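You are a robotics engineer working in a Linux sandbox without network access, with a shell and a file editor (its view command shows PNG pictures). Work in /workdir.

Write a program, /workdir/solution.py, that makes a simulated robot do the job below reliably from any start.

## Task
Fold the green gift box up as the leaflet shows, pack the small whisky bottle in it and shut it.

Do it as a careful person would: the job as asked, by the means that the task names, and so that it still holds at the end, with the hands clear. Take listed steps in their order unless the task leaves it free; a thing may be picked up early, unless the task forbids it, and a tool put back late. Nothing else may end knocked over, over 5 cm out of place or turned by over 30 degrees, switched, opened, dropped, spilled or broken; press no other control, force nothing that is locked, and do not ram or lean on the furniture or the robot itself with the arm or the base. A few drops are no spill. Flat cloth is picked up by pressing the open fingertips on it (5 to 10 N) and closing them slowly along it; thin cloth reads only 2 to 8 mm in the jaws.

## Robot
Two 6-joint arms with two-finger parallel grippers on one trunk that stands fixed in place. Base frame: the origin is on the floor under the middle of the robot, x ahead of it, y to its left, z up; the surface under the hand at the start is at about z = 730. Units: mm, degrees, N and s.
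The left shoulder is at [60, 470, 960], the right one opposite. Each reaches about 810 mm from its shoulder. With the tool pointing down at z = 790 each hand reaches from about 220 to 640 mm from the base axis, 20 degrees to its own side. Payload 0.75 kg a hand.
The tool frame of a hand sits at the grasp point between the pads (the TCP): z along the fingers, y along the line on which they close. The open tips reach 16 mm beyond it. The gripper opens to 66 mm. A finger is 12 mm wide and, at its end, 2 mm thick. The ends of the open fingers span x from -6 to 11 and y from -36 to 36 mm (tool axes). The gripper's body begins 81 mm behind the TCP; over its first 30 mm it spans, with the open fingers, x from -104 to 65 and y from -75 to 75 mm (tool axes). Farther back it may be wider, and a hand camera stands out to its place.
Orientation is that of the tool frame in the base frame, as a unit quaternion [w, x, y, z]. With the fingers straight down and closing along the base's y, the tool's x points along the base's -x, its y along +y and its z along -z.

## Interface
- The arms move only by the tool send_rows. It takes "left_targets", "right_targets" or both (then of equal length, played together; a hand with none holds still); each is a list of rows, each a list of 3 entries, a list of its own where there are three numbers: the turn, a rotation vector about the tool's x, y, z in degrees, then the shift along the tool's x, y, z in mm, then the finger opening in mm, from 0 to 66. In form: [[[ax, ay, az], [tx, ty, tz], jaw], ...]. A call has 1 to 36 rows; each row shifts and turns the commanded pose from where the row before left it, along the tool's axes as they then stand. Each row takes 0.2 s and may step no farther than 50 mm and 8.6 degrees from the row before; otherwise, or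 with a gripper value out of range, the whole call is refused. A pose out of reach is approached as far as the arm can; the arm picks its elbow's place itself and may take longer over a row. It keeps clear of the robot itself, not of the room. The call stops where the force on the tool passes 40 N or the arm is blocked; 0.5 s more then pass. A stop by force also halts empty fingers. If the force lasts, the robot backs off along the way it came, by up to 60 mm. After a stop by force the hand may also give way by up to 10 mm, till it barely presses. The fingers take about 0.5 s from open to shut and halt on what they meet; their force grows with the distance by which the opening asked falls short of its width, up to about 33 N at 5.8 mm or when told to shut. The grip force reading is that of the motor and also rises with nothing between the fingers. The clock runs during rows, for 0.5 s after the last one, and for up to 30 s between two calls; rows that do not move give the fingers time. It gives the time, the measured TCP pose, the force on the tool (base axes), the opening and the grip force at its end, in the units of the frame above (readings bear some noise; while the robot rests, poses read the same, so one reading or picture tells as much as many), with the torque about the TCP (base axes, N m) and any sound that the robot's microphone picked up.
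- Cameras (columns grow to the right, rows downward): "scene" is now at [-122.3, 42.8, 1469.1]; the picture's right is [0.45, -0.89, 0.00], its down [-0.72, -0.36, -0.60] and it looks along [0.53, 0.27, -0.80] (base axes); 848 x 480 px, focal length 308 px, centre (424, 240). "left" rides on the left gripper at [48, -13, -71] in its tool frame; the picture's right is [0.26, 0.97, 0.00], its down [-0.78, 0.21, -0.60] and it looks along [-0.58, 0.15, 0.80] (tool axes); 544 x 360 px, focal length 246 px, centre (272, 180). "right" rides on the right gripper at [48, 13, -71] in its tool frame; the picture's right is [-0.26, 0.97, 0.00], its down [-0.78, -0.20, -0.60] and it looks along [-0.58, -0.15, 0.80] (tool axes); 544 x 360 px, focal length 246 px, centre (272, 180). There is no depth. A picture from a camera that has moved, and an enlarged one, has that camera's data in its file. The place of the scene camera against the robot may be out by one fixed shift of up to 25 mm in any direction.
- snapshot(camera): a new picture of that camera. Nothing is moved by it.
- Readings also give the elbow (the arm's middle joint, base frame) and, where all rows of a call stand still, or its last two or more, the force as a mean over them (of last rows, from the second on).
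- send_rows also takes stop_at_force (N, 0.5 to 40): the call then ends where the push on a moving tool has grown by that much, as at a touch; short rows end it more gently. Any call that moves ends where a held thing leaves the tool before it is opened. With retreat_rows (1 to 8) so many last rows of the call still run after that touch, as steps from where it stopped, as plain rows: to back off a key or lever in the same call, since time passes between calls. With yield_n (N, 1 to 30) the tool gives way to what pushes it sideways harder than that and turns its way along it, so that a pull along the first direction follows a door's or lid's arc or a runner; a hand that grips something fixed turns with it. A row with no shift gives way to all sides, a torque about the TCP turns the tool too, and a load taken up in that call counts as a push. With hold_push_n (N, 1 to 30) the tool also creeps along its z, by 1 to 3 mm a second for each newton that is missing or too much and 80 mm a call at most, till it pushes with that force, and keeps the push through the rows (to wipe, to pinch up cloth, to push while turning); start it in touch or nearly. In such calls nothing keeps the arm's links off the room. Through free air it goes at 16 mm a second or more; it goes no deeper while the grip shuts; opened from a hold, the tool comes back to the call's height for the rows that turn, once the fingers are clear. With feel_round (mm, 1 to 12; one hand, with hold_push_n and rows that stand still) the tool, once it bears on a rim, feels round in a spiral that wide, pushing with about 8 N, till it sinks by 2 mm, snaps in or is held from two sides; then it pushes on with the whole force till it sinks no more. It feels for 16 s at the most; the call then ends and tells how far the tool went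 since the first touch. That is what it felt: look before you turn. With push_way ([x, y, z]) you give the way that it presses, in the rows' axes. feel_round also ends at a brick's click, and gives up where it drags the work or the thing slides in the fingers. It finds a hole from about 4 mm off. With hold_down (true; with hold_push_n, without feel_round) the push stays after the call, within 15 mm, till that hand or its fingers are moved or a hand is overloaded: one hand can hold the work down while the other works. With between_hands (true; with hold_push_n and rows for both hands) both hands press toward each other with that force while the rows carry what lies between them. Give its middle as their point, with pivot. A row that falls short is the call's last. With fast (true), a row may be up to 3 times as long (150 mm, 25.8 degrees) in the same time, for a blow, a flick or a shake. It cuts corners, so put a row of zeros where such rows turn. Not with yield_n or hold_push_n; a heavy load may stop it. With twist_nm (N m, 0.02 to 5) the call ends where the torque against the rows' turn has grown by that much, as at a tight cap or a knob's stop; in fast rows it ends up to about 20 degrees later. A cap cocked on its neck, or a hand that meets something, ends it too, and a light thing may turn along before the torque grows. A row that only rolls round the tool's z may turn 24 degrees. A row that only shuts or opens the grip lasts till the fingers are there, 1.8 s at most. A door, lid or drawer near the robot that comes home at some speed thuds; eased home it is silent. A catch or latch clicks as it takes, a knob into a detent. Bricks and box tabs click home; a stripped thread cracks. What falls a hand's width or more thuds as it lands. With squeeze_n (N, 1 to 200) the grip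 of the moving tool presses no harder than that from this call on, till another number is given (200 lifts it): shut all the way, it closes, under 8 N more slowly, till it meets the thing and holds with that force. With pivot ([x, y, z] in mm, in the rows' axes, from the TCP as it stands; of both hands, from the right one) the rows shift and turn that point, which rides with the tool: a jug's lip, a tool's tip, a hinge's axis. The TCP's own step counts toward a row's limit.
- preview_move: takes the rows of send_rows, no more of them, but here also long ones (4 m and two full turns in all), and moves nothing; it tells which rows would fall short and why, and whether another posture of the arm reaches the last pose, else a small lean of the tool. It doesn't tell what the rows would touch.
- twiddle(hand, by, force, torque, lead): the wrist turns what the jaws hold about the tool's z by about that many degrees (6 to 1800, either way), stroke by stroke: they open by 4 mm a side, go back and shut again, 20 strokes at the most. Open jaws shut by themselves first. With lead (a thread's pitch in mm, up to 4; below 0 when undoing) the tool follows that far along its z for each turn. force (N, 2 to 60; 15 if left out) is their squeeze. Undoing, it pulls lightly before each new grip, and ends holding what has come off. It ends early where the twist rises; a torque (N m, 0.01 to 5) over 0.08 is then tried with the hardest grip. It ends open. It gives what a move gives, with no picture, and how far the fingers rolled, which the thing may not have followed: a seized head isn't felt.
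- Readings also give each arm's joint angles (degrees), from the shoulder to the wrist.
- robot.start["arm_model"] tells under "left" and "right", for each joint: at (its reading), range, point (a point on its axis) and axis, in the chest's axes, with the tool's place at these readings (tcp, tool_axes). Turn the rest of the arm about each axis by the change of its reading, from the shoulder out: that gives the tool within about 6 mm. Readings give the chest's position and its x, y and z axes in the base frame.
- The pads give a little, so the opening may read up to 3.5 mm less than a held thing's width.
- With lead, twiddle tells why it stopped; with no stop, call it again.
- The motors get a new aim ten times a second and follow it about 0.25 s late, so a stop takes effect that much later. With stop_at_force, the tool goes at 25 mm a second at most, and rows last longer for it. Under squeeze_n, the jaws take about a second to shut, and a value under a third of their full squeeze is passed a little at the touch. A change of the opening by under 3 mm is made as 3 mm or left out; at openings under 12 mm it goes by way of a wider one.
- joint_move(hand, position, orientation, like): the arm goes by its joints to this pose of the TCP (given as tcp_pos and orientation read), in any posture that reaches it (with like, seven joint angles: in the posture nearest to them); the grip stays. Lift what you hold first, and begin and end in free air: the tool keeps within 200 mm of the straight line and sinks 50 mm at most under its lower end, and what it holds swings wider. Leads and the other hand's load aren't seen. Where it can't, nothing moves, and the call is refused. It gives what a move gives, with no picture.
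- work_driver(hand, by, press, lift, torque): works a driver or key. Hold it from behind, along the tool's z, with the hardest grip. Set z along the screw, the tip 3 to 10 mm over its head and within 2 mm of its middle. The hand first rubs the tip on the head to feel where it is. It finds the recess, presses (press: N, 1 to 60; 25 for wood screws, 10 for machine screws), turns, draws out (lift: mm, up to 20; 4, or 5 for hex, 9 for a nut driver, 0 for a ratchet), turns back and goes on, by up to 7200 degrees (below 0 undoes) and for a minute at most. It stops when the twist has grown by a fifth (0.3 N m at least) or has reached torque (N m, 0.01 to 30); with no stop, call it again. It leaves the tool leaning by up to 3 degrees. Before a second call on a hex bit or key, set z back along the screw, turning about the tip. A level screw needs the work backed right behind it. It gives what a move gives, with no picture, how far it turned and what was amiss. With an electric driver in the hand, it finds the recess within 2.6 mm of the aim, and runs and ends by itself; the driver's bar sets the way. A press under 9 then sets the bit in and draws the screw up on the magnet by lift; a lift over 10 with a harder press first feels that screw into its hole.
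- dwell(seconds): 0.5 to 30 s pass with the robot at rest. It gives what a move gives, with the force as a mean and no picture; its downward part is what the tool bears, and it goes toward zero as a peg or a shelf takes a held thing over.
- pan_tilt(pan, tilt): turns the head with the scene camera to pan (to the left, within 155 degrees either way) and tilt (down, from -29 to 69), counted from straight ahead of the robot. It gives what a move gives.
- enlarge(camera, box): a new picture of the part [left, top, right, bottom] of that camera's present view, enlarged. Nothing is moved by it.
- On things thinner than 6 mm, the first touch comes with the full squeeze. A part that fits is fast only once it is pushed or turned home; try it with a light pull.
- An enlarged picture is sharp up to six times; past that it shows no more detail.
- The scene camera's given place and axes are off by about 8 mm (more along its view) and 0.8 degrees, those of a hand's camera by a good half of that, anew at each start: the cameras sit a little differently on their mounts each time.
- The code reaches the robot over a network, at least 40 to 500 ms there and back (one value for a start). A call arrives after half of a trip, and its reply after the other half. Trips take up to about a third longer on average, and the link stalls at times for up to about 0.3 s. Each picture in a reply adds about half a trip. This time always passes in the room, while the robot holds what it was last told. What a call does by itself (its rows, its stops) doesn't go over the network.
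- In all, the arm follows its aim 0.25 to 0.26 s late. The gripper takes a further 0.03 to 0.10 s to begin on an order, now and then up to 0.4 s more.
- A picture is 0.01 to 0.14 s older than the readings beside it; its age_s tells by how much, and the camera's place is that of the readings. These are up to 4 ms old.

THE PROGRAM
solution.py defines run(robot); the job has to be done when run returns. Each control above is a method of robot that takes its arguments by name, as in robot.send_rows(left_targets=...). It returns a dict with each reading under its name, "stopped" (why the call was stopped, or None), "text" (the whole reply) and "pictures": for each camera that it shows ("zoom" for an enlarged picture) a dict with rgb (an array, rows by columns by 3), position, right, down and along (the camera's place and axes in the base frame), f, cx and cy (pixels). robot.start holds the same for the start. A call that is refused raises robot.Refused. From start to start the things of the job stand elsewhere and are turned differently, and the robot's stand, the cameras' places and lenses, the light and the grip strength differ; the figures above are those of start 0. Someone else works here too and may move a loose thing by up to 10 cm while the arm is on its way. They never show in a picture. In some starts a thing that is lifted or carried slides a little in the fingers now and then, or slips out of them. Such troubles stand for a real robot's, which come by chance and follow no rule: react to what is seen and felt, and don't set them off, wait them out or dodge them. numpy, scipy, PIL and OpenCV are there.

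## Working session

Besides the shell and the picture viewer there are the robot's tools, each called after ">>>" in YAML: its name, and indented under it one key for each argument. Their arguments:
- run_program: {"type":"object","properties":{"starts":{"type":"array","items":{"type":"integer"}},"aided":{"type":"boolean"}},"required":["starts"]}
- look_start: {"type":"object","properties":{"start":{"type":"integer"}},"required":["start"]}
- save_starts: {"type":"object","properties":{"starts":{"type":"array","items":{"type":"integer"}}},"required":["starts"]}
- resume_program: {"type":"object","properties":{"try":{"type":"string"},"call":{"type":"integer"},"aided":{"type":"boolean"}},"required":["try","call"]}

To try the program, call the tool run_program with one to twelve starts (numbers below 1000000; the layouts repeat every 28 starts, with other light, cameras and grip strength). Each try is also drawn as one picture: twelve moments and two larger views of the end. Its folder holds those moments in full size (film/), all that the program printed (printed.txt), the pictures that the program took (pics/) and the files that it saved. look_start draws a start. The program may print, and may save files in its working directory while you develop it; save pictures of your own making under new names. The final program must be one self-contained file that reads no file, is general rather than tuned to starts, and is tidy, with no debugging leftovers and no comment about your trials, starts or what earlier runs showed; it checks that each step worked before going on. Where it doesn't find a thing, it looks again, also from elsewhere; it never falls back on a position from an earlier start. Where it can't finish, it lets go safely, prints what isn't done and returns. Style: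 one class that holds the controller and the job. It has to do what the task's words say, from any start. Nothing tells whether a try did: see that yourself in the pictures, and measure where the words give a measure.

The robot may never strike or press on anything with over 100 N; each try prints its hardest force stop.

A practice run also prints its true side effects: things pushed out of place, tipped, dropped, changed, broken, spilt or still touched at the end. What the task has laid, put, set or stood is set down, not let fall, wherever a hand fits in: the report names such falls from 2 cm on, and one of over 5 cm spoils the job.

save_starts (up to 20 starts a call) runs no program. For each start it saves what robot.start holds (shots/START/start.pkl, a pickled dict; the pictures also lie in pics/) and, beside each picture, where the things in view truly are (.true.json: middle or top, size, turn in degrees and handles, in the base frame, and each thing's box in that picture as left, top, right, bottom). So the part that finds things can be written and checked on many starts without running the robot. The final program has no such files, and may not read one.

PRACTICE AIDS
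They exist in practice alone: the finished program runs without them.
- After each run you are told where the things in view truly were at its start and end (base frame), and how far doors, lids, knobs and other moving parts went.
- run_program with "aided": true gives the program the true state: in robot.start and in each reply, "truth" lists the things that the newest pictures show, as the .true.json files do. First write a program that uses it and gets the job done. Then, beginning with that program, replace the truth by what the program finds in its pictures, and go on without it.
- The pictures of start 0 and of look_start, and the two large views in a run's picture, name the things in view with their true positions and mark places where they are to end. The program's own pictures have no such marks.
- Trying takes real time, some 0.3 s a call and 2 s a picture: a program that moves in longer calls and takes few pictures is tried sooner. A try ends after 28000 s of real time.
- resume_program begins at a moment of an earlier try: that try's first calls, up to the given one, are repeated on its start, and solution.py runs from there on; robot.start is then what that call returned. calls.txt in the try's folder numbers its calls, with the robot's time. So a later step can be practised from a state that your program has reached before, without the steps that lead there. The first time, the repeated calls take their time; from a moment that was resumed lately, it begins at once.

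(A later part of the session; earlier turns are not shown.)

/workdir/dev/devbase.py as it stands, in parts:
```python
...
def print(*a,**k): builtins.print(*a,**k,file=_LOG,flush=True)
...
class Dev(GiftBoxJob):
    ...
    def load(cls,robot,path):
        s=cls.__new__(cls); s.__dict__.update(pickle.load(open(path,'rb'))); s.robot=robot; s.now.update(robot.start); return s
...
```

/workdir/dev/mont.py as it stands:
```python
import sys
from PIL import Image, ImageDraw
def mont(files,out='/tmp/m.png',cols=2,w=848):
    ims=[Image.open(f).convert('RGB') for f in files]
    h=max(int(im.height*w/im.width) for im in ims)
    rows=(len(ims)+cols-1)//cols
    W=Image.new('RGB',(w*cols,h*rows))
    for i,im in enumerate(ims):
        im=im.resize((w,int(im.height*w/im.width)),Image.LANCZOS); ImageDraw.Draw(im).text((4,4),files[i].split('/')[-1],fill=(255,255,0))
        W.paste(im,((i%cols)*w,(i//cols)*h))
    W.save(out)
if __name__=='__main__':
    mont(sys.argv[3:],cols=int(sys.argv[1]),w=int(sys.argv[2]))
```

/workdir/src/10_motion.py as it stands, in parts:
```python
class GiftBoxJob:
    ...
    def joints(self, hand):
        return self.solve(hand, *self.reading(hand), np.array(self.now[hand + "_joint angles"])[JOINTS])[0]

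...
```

View /tmp/m.png

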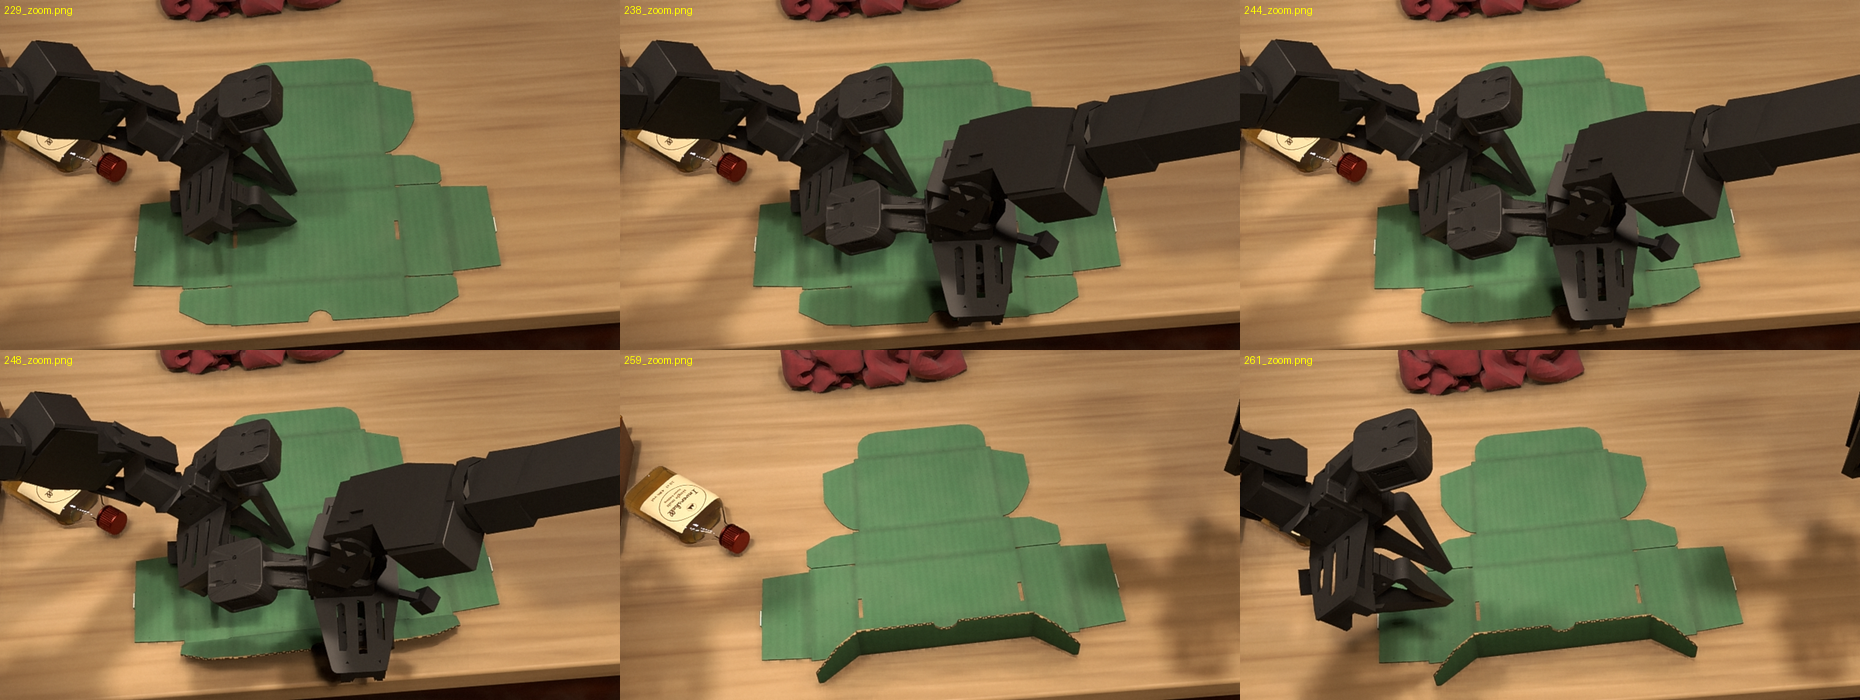

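```bash
cd /workdir/runs/048_start26/pics && python3 ../../../dev/mont.py 4 470 $(ls *zoom.png | sed -n '6,17p'); cd /workdir; cat > dev/jf.py <<'EOF'
import pickle,sys,numpy as np
np.set_printoptions(precision=2,suppress=True,linewidth=200)
for run in sys.argv[1:]:
  J=pickle.load(open(f'runs/{run}/joints.pkl','rb'))
  for h in('left','right'):
    D=[d for d in J if d['h']==h and not d['push'].any() and d['free']]
    print(run,h,len(D))
    for j in range(6):
        mv=np.array([d['q'][j]-d['q0'][j] for d in D]); lead=np.array([d['sent'][j]-d['q'][j] for d in D]); w=np.array([d['way'][j] for d in D]); err=np.array([d['q'][j]-d['goal'][j] for d in D])
        o=[]
        for big in (0,1):
          for s in(1,-1):
            k=(w==s)&(mv*s>.08)&((abs(mv)>1.5)==big); o.append(f'{lead[k].mean():5.2f}±{lead[k].std():.2f}({k.sum():2d})' if k.sum() else ' '*14)
        print(' j',j,'small+-',*o[:2],'big+-',*o[2:],'rms err %.2f'%np.sqrt((err**2).mean()),'bias %.2f band %.2f'%(D[-1]['bias'][j],D[-1]['band'][j]))
EOF
python3 dev/jf.py 049_start26
```

```text
049_start26 left 13
 j 0 small+-                -0.19±0.12( 2) big+-  0.24±0.04( 3) -0.03±0.11( 2) rms err 0.16 bias 0.06 band 0.18
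 j 1 small+-  0.33±0.00( 1) -0.60±0.00( 1) big+-  0.62±0.06( 4) -0.63±0.29( 3) rms err 0.30 bias 0.01 band 0.60
 j 2 small+-  0.30±0.08( 2) -0.44±0.14( 3) big+-  0.14±0.14( 2) -0.54±0.03( 3) rms err 0.17 bias -0.12 band 0.37
 j 3 small+-  0.25±0.38( 3) -0.19±0.22( 2) big+-  0.66±0.23( 4) -0.47±0.75( 3) rms err 0.73 bias 0.05 band 0.24
 j 4 small+- -0.19±0.17( 3) -0.11±0.10( 3) big+- -0.03±0.07( 3) -0.04±0.21( 4) rms err 0.26 bias -0.02 band 0.05
 j 5 small+-  0.43±0.18( 2) -0.41±0.34( 3) big+-  0.75±0.58( 3) -0.90±0.19( 4) rms err 0.65 bias -0.03 band 0.56
049_start26 right 43
 j 0 small+- -0.09±0.06( 5) -0.78±0.00( 1) big+- -0.08±0.14(13) -0.70±0.11( 5) rms err 0.12 bias -0.43 band 0.32
 j 1 small+-  0.28±0.06( 3) -1.01±0.09( 4) big+-  0.61±0.21(10) -0.19±0.72(10) rms err 0.60 bias 0.17 band 0.52
 j 2 small+- -0.28±0.73( 6) -0.92±0.35(10) big+- -0.60±0.70(11) -1.33±0.09( 6) rms err 0.57 bias -0.60 band 0.54
 j 3 small+-  0.57±0.87( 5) -1.41±0.69(12) big+- -1.34±0.66(14) -0.29±0.43( 6) rms err 0.89 bias -0.45 band 0.07
 j 4 small+-  0.36±0.51( 3)  0.49±0.47(10) big+-  1.28±0.05( 4)  0.39±0.49(14) rms err 0.34 bias 0.70 band 0.16
 j 5 small+-  1.27±0.86(13) -0.48±0.84( 4) big+-  0.20±0.57( 6)  1.21±0.77(13) rms err 0.88 bias 0.42 band 0.21
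```

View /tmp/m.png

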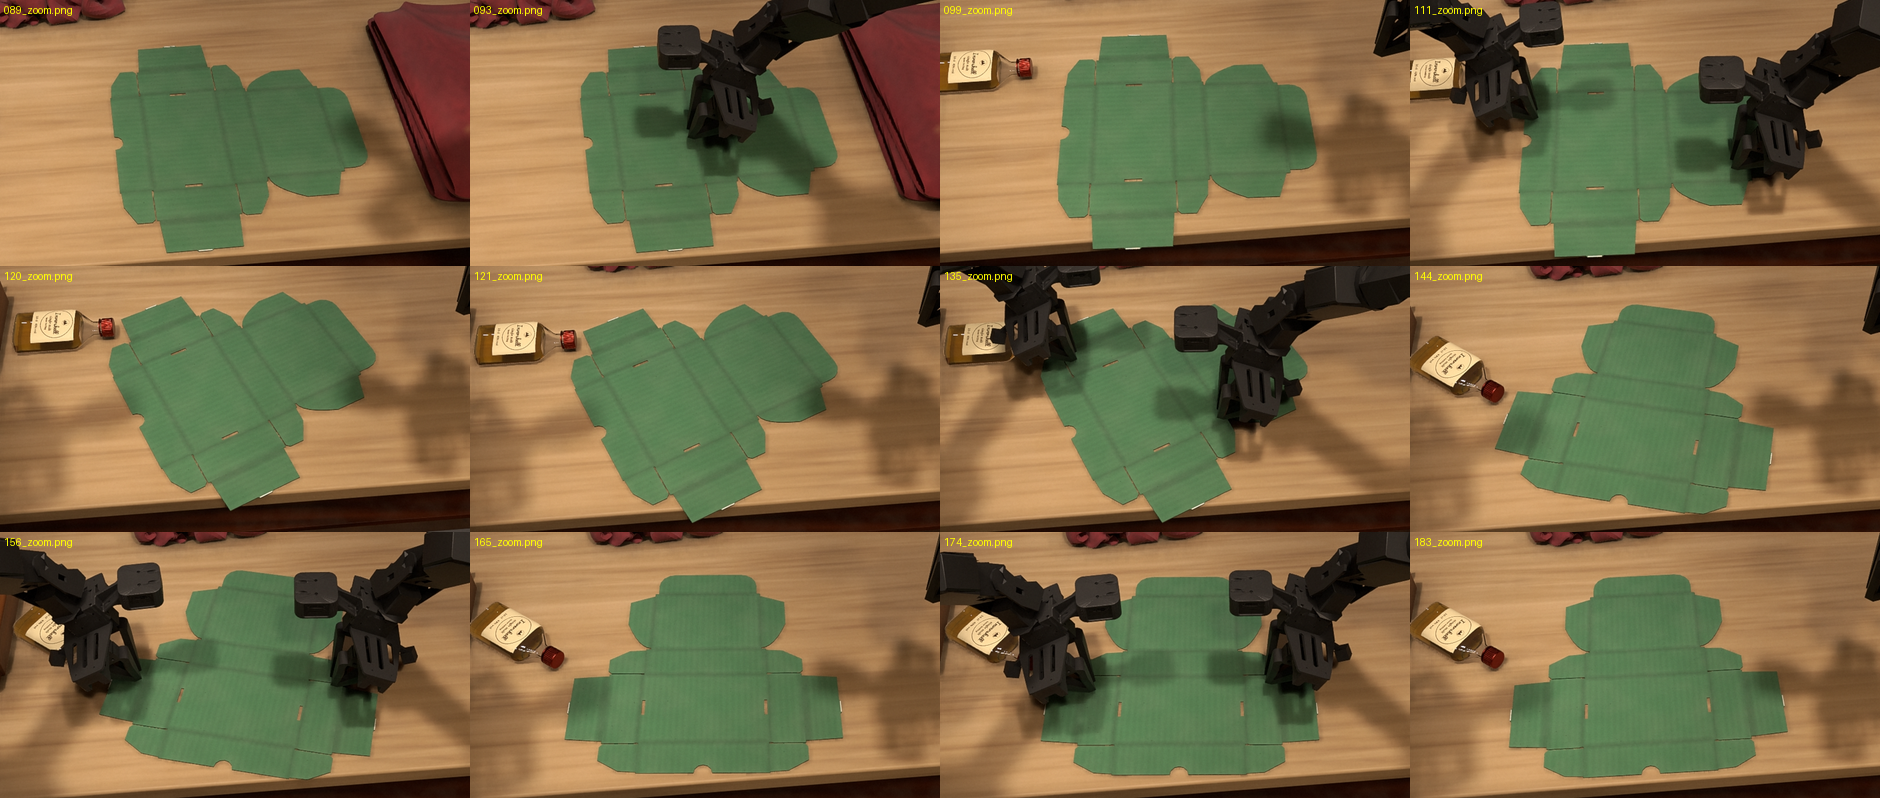

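```bash
cd /workdir && sed -n '/#72 == placing/,/#154 box/p' runs/048_start26/log.txt | cut -c1-120;  sed -n '/#74 == placing/,/#132 box/p' runs/048_start9/log.txt | cut -c1-120
```

```text
#72 == placing the blank 0
#74 go hold  r at [-0.4 42.7  5.3] miss [-0.4  0.7  1.2] E [ -0.7  -0.9 -10.7] w 12.3
#76 drag place_blank  r at [  29.5 -104.9    5.1] miss [-3.2  4.   1. ] E [ -0.7  -2.4 -11.2] w 11.8
#80 box [ 443.9    3.  -182.5] err [ 1.1 -3.3 -0.1] |  
#80 == placing the blank 1
#86 go hold  l at [-43.2 -77.2   6. ] miss [ 0.8 -2.2  1.9] E [ -2.5   2.7 -12.6] w 12.3
#89 go hold  r at [ 49.3 169.4   5.2] miss [1.8 1.  1. ] E [ -2.1  -2.6 -12.9] w 11.8
#91 drag place_blank  l at [ 68.5 -85.8   3.5] miss [ 3.8 -3.7 -0.6] E [ -3.6   4.7 -13.5] w 12.0
#91 drag place_blank  r at [-50.3 153.5   5.2] miss [-2.4  1.3  1.1] E [ 0.4 -0.4 -9.7] w 12.3
#101 box [ 442.2   19.2 -156.1] err [ 0.2 -3.5 -0.2] |  (4 looks)
#101 == placing the blank 2
#107 go hold  l at [-111.7  -34.9    6.2] miss [ 1.5 -3.3  2. ] E [ -2.1   4.7 -13.4] w 12.3
#110 go hold  r at [65.6 84.   4.9] miss [2.7 1.1 0.7] E [ -3.6  -1.9 -12.7] w 11.8
#112 drag place_blank  l at [  56.2 -100.8    5.4] miss [ 6.7 -5.6  1.3] E [ -2.5   9.5 -18.5] w 12.3
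#112 drag place_blank  r at [ 12.3 118.1   5.1] miss [-3.9  5.9  1. ] E [ 1.  -1.  -9.1] w 12.0
#119 box [ 399.2   -9.8 -105.1] err [ 1.  -3.4 -0. ] |  
#119 == placing the blank 3
#125 go hold  l at [-135.7   22.4    5.8] miss [-1.9 -1.8  1.7] E [  2.4   3.4 -13.3] w 12.3
#129 go hold  r at [107.   53.4   5.1] miss [ 2.9 -2.4  0.9] E [ -4.5   2.2 -13.7] w 11.8
#131 drag place_blank  l at [-121.6  -16.7    5.5] miss [-5.1 -0.8  1.3] E [  4.1   4.  -14.5] w 12.6
#131 drag place_blank  r at [104.7  76.    5. ] miss [-0.3 -0.7  0.9] E [ -0.7   0.5 -10.3] w 12.3
#138 box [393.8 -20.8 -94.5] err [ 0.8 -3.3 -0. ] |  
#138 == placing the blank 4
#141 go hold  l at [-111.3   36.9    5.5] miss [-1.4 -0.8  1.4] E [  2.2   2.  -12.1] w 12.3
#145 go hold  r at [107.4  44.8   4.9] miss [ 2.5 -1.4  0.7] E [ -3.2   2.2 -12.6] w 11.8
#147 drag place_blank  l at [-109.1   27.1    5.5] miss [-3.   1.6  1.4] E [  2.3   1.2 -11.8] w 12.3
#147 drag place_blank  r at [107.9  50.6   5. ] miss [ 0.5 -0.4  0.8] E [ -1.2   0.9 -10.8] w 12.3
#154 box [392.  -24.7 -91.1] err [ 0.5 -3.2  0. ] |  
#74 == placing the blank 0
#77 go hold  l at [35.4 24.8  5.5] miss [0.9 2.1 1.4] E [ -0.4  -4.5 -13.8] w 12.4
#79 drag place_blank  l at [137.9 -18.7   5.1] miss [-2.1 -1.5  1. ] E [ 0.4  0.6 -9.2] w 12.7
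#83 box [407.6  22.9  29.7] err [-4.4  1.5 -0.1] |  
#83 == placing the blank 1
#86 go hold  l at [ -0.6 177.9   5.1] miss [0.1 0.9 1. ] E [  0.   -2.9 -13. ] w 12.4
#92 go hold  r at [ -2.1 -65.    5.1] miss [-2.6 -2.   1. ] E [  4.1   2.  -12.8] w 12.4
#94 drag place_blank  l at [139.4 111.6   4.8] miss [5.  0.4 0.7] E [-1.2  0.2 -9. ] w 12.7
#94 drag place_blank  r at [-80.3  -5.3   4.8] miss [-7.7  5.   0.7] E [  5.6   1.5 -14.1] w 12.4
#101 box [383.7  24.9 -18.7] err [-4.8  1.4 -0.2] |  
#101 == placing the blank 2
#107 go hold  l at [-62.6  87.    5.1] miss [-1.6  1.3  1. ] E [  3.1  -2.6 -13.5] w 12.4
#109 go hold  r at [108.1 -38.7   5. ] miss [-1.6 -2.   0.9] E [  1.4   3.2 -11.8] w 12.4
#111 drag place_blank  l at [ 26.9 120.9   5.1] miss [1.9 1.5 0.9] E [-0.4 -0.3 -9.5] w 12.7
#111 drag place_blank  r at [-40.5 -83.4   4.8] miss [-4.4 -1.8  0.6] E [  1.4   3.8 -12.9] w 12.4
#118 box [356.3  55.  -77.7] err [-4.7  1.2 -0.4] |  
#118 == placing the blank 3
#120 go hold  l at [-105.4   54.     4.9] miss [-1.   0.8  0.8] E [  1.7   0.4 -11.2] w 12.4
#123 go hold  r at [135.5  24.5   5.1] miss [ 1.3 -3.1  1. ] E [ -2.9   3.6 -13.3] w 12.4
#125 drag place_blank  l at [-103.7   82.5    5. ] miss [-0.2  1.7  0.8] E [ 0.3 -0.3 -9.8] w 13.0
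#125 drag place_blank  r at [127.    4.2   5. ] miss [ 2.8 -0.7  0.9] E [ -3.    2.6 -12.8] w 12.4
#132 box [362.4  64.1 -87.4] err [-4.6  1.  -0.1] |  
```

```bash
cd /workdir && ls && wc -l src/*
```

```text
__pycache__
bak
build.sh
dev
lf
ll
mz
pics
runs
shots
showtruth.py
solution.py
src
start0
  126 src/00_head.py
  223 src/05_vision.py
  247 src/10_motion.py
  148 src/20_looks.py
  138 src/30_hands.py
   86 src/35_bottle.py
   91 src/40_walls.py
   79 src/50_sides.py
   84 src/60_lid.py
   90 src/70_job.py
    4 src/99_run.py
 1316 total
```

```bash
cd /workdir && cat src/00_head.py src/10_motion.py
```

```text
"""Folds the green roll-end gift box, lays the whisky bottle in it and shuts the lid.

Lengths are in mm, angles in degrees. The box frame has its origin in the middle of the box's floor at table height,
X along the long side, Y toward the lid and Z up. A hand's pose is that of the point between its fingertips.
"""
import re
from types import SimpleNamespace

import cv2
import numpy as np
from scipy.optimize import least_squares, minimize
from scipy.spatial.transform import Rotation

HANDS = ("left", "right")
SIDE = {"left": -1, "right": 1}                          # sign of a hand's own side along the box's X
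UP = np.array([0., 0., 1.])
TABLE = 730.
CARD = 1.6
EASY_PLACE = (388., 12.)                                 # where both hands reach all round the box
TIP = 16.                                                # the fingertips reach this far beyond the TCP
HULL = np.array([(0, 0, 0), (-104, 0, -112), (65, 0, -85)] + [(x, y, -97) for x in (-32, 32) for y in (-75, 75)])
JOINTS = [0, 1, 3, 4, 5, 6]                              # entries of a joint reading that move
FRICTION = np.array([.22, .70, .45, .15, .10, .35])      # degrees that a joint trails its command
SAG = np.array([0., -.4, .3, 0., -.2, 0.])               # degrees by which a command must lead against gravity
GIVE = np.array([.8, .216, .25, 3., 1.5, 5.])            # degrees that a joint yields per N m

# How far the readings may be out: an arm's six joints, its camera's place and turn, its base; the scene camera's.
ERROR_SPREAD = {**dict.fromkeys(HANDS, np.array([2, .5, .5, 4, 2.5, 2.5, 4, 4, 4, .4, .4, .4, 3, 3, 2])),
                "scene": np.array([16, 16, 16, .6, .6, .6])}
WOOD = np.array([-.2, .37])                              # usual log(green / red) and log(green / blue) of the table
EDGE_NOISE = 1.5                                         # pixels
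BOTTLE_SEEN = .06                                        # least product of the whisky's and the cap's match
GRID = 3.
GROUND = np.stack(np.meshgrid(np.arange(150, 820, GRID), np.arange(-510, 511, GRID), [TABLE], indexing="ij"), -1)[:, :, 0]

# Rough outline of the flat blank.
OUTLINE = np.array([(0, -81), (11, -92), (100, -90), (124, -75), (124, -48), (167, -45), (167, 45), (124, 48), (124, 75),
                    (100, 90), (78, 94), (105, 135), (105, 175), (68, 190), (65, 216), (46, 228)])
OUTLINE = np.float32([*OUTLINE, *OUTLINE[::-1] * [-1, 1]])

# Panels of the blank: the panel that each hangs on, the middle of its crease, and its outline when flat.
PANELS = {
    "floor": (None, (0, 0), [(80.8, -51), (80.8, 51)]),
    "front": ("floor", (0, -51), [(0, -81.4), (7.8, -84.6), (11, -92.4), (78.4, -92.4), (78.4, -51)]),
    "back": ("floor", (0, 51), [(78.4, 51), (78.4, 93)]),
    "lid": ("back", (0, 93), [(72.6, 93), (72.6, 192.3)]),
    "tuck": ("lid", (0, 192.3), [(67.8, 192.3), (67.8, 206), (65.5, 216), (57, 225.5), (46, 228.7)])}
PANELS = {name: (parent, crease, half + [(-x, y) for x, y in half[::-1] if x])
          for name, (parent, crease, half) in PANELS.items()}
PANELS.update({
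    f"{hand} {name}": (parent.format(hand), (side * crease[0], crease[1]), [(side * x, y) for x, y in outline[::side]])
    for hand, side in SIDE.items() for name, (parent, crease, outline) in {
        "front ear": ("front", (78.4, -72.5), [(78.4, -91), (100.5, -89.5), (124.5, -75), (124.5, -56), (121, -52.5),
                                               (78.4, -52.5)]),
        "back ear": ("back", (78.4, 72.5), [(78.4, 52.5), (121, 52.5), (124.5, 56), (124.5, 75), (100.5, 89.5),
                                            (78.4, 91)]),
        "outer": ("floor", (80.8, 0), [(80.8, -51), (122.8, -51), (122.8, 51), (80.8, 51)]),
        "top": ("{} outer", (122.8, 0), [(122.8, -48.5), (127.7, -48.2), (127.7, 48.2), (122.8, 48.5)]),
        "inner": ("{} top", (127.7, 0), [(127.7, -48.2), (167, -45.5), (167, 45.5), (127.7, 48.2)]),
        "wing": ("lid", (72.6, 142), [(72.6, 95), (81, 98), (90.5, 108), (105.3, 135.5), (105.3, 175.5),
                                      (72.6, 187)])}.items()})
CREASES = list(PANELS)[1:]
SQUARE = (80, 104)                                       # a crease that rests between these angles counts as folded
SWEEP = {"front": (0, 120), "back": (0, 120), "ear": (-60, 110), "outer": (0, 100), "top": (0, 100), "inner": (0, 100),
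         "wing": (-20, 110), "lid": (-60, 95), "tuck": (-10, 110)}

# The whisky and the cap, as rings round the bottle's middle: x through its thickness, y across its width, z to the cap.
RING = np.array([(np.cos(a), np.sin(a)) for a in np.radians(np.arange(7.5, 360, 15))])
WHISKY = np.array([(*point, z) for z, half in ((-63, (12.5, 27)), (12, (12.5, 27)), (22, (12, 22)))
                   for point in np.sign(RING) * np.abs(RING) ** .55 * half])
CAP = np.array([(*point, z) for z in (47.5, 66) for point in 12 * RING])


class Failed(Exception):
    """A step could not be done."""


def unit(v):
    v = np.asarray(v, float)
    return v / np.maximum(np.linalg.norm(v, axis=-1, keepdims=True), 1e-9)


def turn(vector):
    """Rotation matrix of a rotation vector in degrees."""
    return cv2.Rodrigues(np.radians(np.asarray(vector, float)))[0]


def turn_of(matrix):
    """Rotation vector in degrees of a rotation matrix."""
    return np.degrees(Rotation.from_matrix(matrix).as_rotvec())


def nearest_rotation(matrix):
    u, _, vt = np.linalg.svd(matrix)
    return u @ vt


def cross(a, b):
    return a[..., [1, 2, 0]] * b[..., [2, 0, 1]] - a[..., [2, 0, 1]] * b[..., [1, 2, 0]]


def lean(tilt, heading, roll=0.):
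    """Tool axes with the fingers `tilt` off straight down toward `heading`; at roll 0 the hand camera is underneath."""
    return turn([0, 0, heading]) @ turn([0, 180 - tilt, 0]) @ turn([0, 0, roll])


DRAG = {hand: lean(25, 85 * side) for hand, side in SIDE.items()}      # tool axes for sliding the blank


def wrap(angle, period=360.):
    return (angle + period / 2) % period - period / 2


def fold(angles):
    """Turn and shift that take each panel from the flat blank to its place at these crease angles."""
    places = {}
    for name, (parent, (x, y), _) in PANELS.items():
        rot, shift = places.get(parent, (np.eye(3), np.zeros(3)))
        if parent:
            crease, outward = np.array([x, y, CARD / 2]), np.array([np.sign(x), 0 if x else np.sign(y), 0])
            bend = turn(cross(outward, UP) * angles.get(name, 0.))
            rot, shift = rot @ bend, shift + rot @ (crease - bend @ crease)
        places[name] = rot, shift
    return places


class GiftBoxJob:
    """Controller for the two arms and the steps of the job."""

    def __init__(self, robot):
        self.robot = robot
        self.now = dict(robot.start)
        self.arm = {hand: self.new_arm(hand, robot.start["arm_model"][hand]) for hand in HANDS}
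        for hand, arm in self.arm.items():
            arm.sent = self.reading(hand)
            arm.q = self.joints(hand)
            arm.goal = self.pose(hand)
            view, (tip, tool) = view_of(robot.start["pictures"][hand]), arm.sent
            arm.lens = (view.position - tip) @ tool, tool.T @ view.axes
        self.errors = {source: np.zeros(len(spread)) for source, spread in ERROR_SPREAD.items()}
        self.sightings = []
        self.box = self.bottle = self.place = self.overview = self.seen = None
        self.crease = dict.fromkeys(CREASES, 0.)
        self.clicks, self.latched, self.packed = 0, set(), False

    # ---------------------------------------------------------------- kinematics

    def new_arm(self, hand, model):
        chest = np.array(self.now["chest position"], float)
        axes = nearest_rotation(np.array(model["tool_axes"]).T)
        return SimpleNamespace(
            zero=np.array(model["at"])[JOINTS], limits=np.array(model["range"])[JOINTS],
            points=np.array(model["point"])[JOINTS] + chest, axes=unit(np.array(model["axis"])[JOINTS]),
            tip=np.array(model["tcp"]) + chest + TIP * axes[:, 2], tool=axes,
            offset=np.zeros(6), shift=np.zeros(3), bias=SAG.copy(), band=FRICTION.copy(), way=np.zeros(6),
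            jaw=float(self.now[hand + "_grip_width"]), push=np.zeros(3))

    def chain(self, hand, q):
        """Fingertip, tool axes, and the joints' points and axes at the joint angles q."""
        arm = self.arm[hand]
        rot, shift, points, axes = np.eye(3), np.zeros(3), np.empty((6, 3)), np.empty((6, 3))
        for j in range(6):
            points[j], axes[j] = rot @ arm.points[j] + shift, rot @ arm.axes[j]
            rot = rot @ turn(arm.axes[j] * (q[j] - arm.zero[j]))
            shift = points[j] - rot @ arm.points[j]
        return rot @ arm.tip + shift, rot @ arm.tool, points, axes

    def solve(self, hand, position, axes, q):
        """Joint angles near q that reach a pose, and the miss in mm."""
        low, high = self.arm[hand].limits.T
        for _ in range(50):
            tip, tool, points, spins = self.chain(hand, q)
            miss = np.r_[position - tip, 200 * cv2.Rodrigues(axes @ tool.T)[0].ravel()]
            if np.abs(miss).max() < .03:
                break
            jacobian = np.c_[cross(spins, tip - points), 200 * spins].T
            step = np.degrees(np.linalg.solve(jacobian.T @ jacobian + 16 * np.eye(6), jacobian.T @ miss))
            q = np.clip(q + step / max(1, np.abs(step).max() / 20), low, high)
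        return q, np.abs(miss).max()

    def posture(self, hand, position, axes):
        """Joint angles that reach a pose with the elbow up and the wrist bent forward, or None."""
        arm, side = self.arm[hand], SIDE[hand]
        wrist = position - 216 * axes[:, 2] - arm.points[1]
        bend = np.degrees(np.arccos(min(np.linalg.norm(wrist) / 606, .98)))
        sink = np.degrees(np.arctan2(-wrist[2], np.hypot(*wrist[:2])))
        q = np.array([side * np.degrees(np.arctan2(wrist[1], wrist[0])), 78.8 + sink - bend, 11.2 + 2 * bend, 0, 0, 0])
        along = axes[:, 2] @ self.chain(hand, q)[1]
        q[3:5] = np.degrees([side * np.arctan2(along[1], along[0]), np.arccos(np.clip(along[2], -1, 1))])
        q[5] = side * turn_of(self.chain(hand, q)[1].T @ axes)[2]
        q, miss = self.solve(hand, position, axes, np.clip(q, *arm.limits.T))
        return q if miss < 1 and (np.abs(q[[3, 5]]) < 172).all() else None

    def roomy(self, hand, position, axes):
        """Whether a pose can be reached with some play left in every joint."""
        q, arm = self.posture(hand, position, axes), self.arm[hand]
        return (q is not None and (q > arm.limits[:, 0] + 3).all() and (q < arm.limits[:, 1] - 3).all() and abs(q[4]) > 12
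                and np.linalg.norm(position - 216 * axes[:, 2] - arm.points[1]) < 588)

    def within_reach(self, hand, position, axes):
        """The position, drawn toward the middle of the hand's range as far as is needed; None if that does not help."""
        places = np.linspace(position, [370, -150 * SIDE[hand], position[2]], 11)
        return next((place for place in places if place[0] > 300 and self.roomy(hand, place, axes)), None)

    def reading(self, hand):
        """Fingertip pose as the motors tell it."""
        w, x, y, z = self.now[hand + "_orientation"]
        axes = Rotation.from_quat([x, y, z, w]).as_matrix()
        return np.array(self.now[hand + "_tcp_pos"]) + TIP * axes[:, 2], axes

    def joints(self, hand):
        return self.solve(hand, *self.reading(hand), np.array(self.now[hand + "_joint angles"])[JOINTS])[0]

    def pose(self, hand):
        """Fingertip pose with the arm's errors taken into account."""
        tip, tool = self.chain(hand, self.joints(hand) + self.arm[hand].offset)[:2]
        return tip + self.arm[hand].shift, tool

    # ---------------------------------------------------------------- motion

    def call(self, control, **arguments):
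        reply = getattr(self.robot, control)(**arguments)
        self.now.update(reply)
        self.clicks += bool(re.search(r"heard:.*click", reply["text"]))
        return reply

    def row(self, hand, position, axes, jaw, push):
        """Rows that bring a hand to a pose; the command leads each joint by its friction and by the push asked for."""
        arm = self.arm[hand]
        q, miss = self.solve(hand, position - arm.shift, axes, arm.q + arm.offset)
        if miss > 5:
            raise Failed(f"the {hand} hand cannot reach {np.round(position)}")
        tip, _, points, spins = self.chain(hand, q)
        q = q - arm.offset
        moves = np.abs(q - arm.q) > .04
        arm.way = np.where(moves, np.sign(q - arm.q), arm.way)
        arm.q = np.where(moves, q, arm.q)
        lead = arm.bias + arm.way * arm.band + GIVE * (cross(spins, tip - points) @ push) / 1000
        aim, aim_axes = self.chain(hand, np.clip(q + lead, *(arm.limits + [.3, -.3]).T))[:2]
        sent, sent_axes = arm.sent
        shift = aim - TIP * aim_axes[:, 2] - (sent - TIP * sent_axes[:, 2])
        spin = turn_of(sent_axes.T @ aim_axes)
        count = int(max(np.linalg.norm(shift) // 49.5, np.linalg.norm(spin) // 8.5)) + 1
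        arm.sent, arm.goal, arm.jaw, arm.push = (aim, aim_axes), (position, axes), jaw, push
        return [[(spin / count).tolist(), ((sent_axes @ turn(spin * k / count)).T @ shift / count).tolist(), float(jaw)]
                for k in range(count)]

    def rows(self, paths):
        """Rows of equal number for the hands' paths, and for each row the number of its path entry."""
        rows, entries = {hand: [] for hand in paths}, []
        before = {hand: SimpleNamespace(**vars(self.arm[hand])) for hand in paths}
        for k in range(max(map(len, paths.values()))):
            for hand, path in paths.items():
                try:
                    rows[hand] += self.row(hand, *path[k]) if k < len(path) else []
                except Failed:
                    self.arm.update(before)
                    raise
            entries += [k] * (max(map(len, rows.values())) - len(entries))
            for hand, own in rows.items():
                own += [[[0, 0, 0], [0, 0, 0], self.arm[hand].jaw]] * (len(entries) - len(own))
        return rows, entries

    def play(self, paths, free=True, carrying=False, **options):
        """Runs lists of (position, axes, jaw, push), one entry a row, for one hand or for both together.

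        From where a `free` hand comes to rest, the arm's sag and friction are learnt."""
        begin = {hand: self.joints(hand) for hand in paths}
        for hand in paths:
            if not self.arm[hand].push.any():
                self.arm[hand].q = begin[hand]
        rows, entries = self.rows(paths)
        for k in range(0, len(entries), 36):
            targets = {hand + "_targets": own[k:k + 36] for hand, own in rows.items()}
            stopped = self.call("send_rows", **targets, **options)["stopped"]
            if stopped:
                for hand in paths:
                    arm = self.arm[hand]
                    arm.sent, arm.goal, arm.push = self.reading(hand), self.pose(hand), np.zeros(3)
                number = re.search(r"row (\d+)", stopped)
                if carrying or not number or "left the tool" not in stopped:
                    raise Failed(stopped)
                rest = entries[min(k + int(number[1]), len(entries) - 1)]      # card has snapped out of a pinch: go on
                return self.play({hand: path[rest:] or path[-1:] for hand, path in paths.items()}, False, **options)
        for hand in paths:
            arm = self.arm[hand]
            if free and not arm.push.any():
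                q = self.joints(hand)
                short = np.clip(arm.q - q, -.8, .8) * (np.abs(arm.q - begin[hand]) > .1)
                arm.bias = np.clip(arm.bias + .6 * short, SAG - .9, SAG + .9)
                arm.band = np.clip(arm.band + .15 * short * arm.way, .5 * FRICTION, 1.6 * FRICTION)

    def line(self, start, position=None, axes=None, jaw=None, push=None, speed=25., spin=6., ease=True):
        """Path from a path entry (or a hand's present goal) to a pose, at `speed` mm and `spin` degrees a row."""
        if isinstance(start, str):
            arm = self.arm[start]
            start = (*arm.goal, arm.jaw, arm.push)
        old, old_axes, old_jaw, old_push = start
        new = old if position is None else np.asarray(position, float)
        rotation = np.zeros(3) if axes is None else turn_of(old_axes.T @ axes)
        push = np.zeros(3) if push is None else np.asarray(push, float)
        rows = max(np.linalg.norm(new - old) / speed, np.linalg.norm(rotation) / spin,
                   np.linalg.norm(push - old_push) / 4, 1)
        parts = np.linspace(0, 1, int(np.ceil(rows)) + 1)[1:]
        if ease and np.linalg.norm(new - old) * parts[0] > 6:
            parts = np.r_[parts[:-1], 1 - .45 * parts[0], 1 - .15 * parts[0], 1]
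        return [(old + f * (new - old), old_axes @ turn(f * rotation), old_jaw if jaw is None else jaw,
                 old_push + f * (push - old_push)) for f in parts]

    def swing(self, hand, position, axes, jaw=None):
        """Path through free air along which the joints turn evenly, so that the wrist never meets its stops."""
        arm = self.arm[hand]
        begin, end = self.joints(hand) + arm.offset, self.posture(hand, position, axes)
        if end is None:
            raise Failed(f"the {hand} hand cannot reach {np.round(position)}")
        count = int(max(np.abs(end - begin).max() / 7, np.linalg.norm(position - arm.goal[0]) / 35)) + 1
        parts = np.r_[np.arange(1, count) / count, 1 - .45 / count, 1 - .15 / count, 1]
        path, first, last = [], arm.goal[0][2] + (HULL @ arm.goal[1][2]).min(), position[2] + (HULL @ axes[2]).min()
        for f in parts:
            tip, tool = self.chain(hand, begin + f * (end - begin))[:2]
            tip[2] = max(tip[2], first + f * (last - first) - (HULL @ tool[2]).min())
            path.append((tip, tool, arm.jaw if jaw is None else jaw, np.zeros(3)))
        return path

    def route(self, hand, *legs):
        """Path through several legs, each a dict of the arguments of line()."""
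        path = []
        for k, leg in enumerate(legs):
            path += self.line(path[-1] if path else hand, **{"ease": k == len(legs) - 1, **leg})
        return path

    def go(self, hand, position=None, axes=None, jaw=None, free=True, **how):
        self.play({hand: self.line(hand, position, axes, jaw, **how)}, free)

    def miss(self, hand):
        return self.pose(hand)[0] - self.arm[hand].goal[0]

    def effort(self, hand):
        """Force with which a hand bears on what it touches, from the push asked for and from how far it falls short."""
        arm = self.arm[hand]
        tip, _, points, spins = self.chain(hand, arm.q + arm.offset)
        levers = cross(spins, tip - points)
        return arm.push - np.linalg.solve(levers.T * np.radians(GIVE) @ levers / 1000, self.miss(hand))

    def settle(self, *hands, within=1.):
        """Corrects free hands until they stand on their goals."""
        for _ in range(4):
            off = [hand for hand in hands if np.linalg.norm(self.miss(hand)) > within]
            if not off:
                return
            self.play({hand: self.line(hand) for hand in off})

    # ---------------------------------------------------------------- box frame

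    def at(self, x, y, z):
        """Point of the box frame in the base frame."""
        return self.way(x, y, z) + [self.box[0], self.box[1], TABLE]

    def local(self, point):
        return (np.asarray(point) - self.at(0, 0, 0)) @ turn([0, 0, self.box[2]])

    def way(self, x, y, z):
        """Direction of the box frame in the base frame."""
        return turn([0, 0, self.box[2]]) @ [x, y, z]

    def spot(self, panel, x, y, out, angles):
        """Base-frame place of the flat blank's point (x, y), `out` mm off the panel's outer face, at these angles."""
        rot, shift = fold(angles)[panel]
        return self.at(*(rot @ [x, y, -out] + shift))

    def aimed(self, tilt, heading, roll=0.):
        """lean() with the heading counted from the box's X."""
        return lean(tilt, heading + self.box[2], roll)
```

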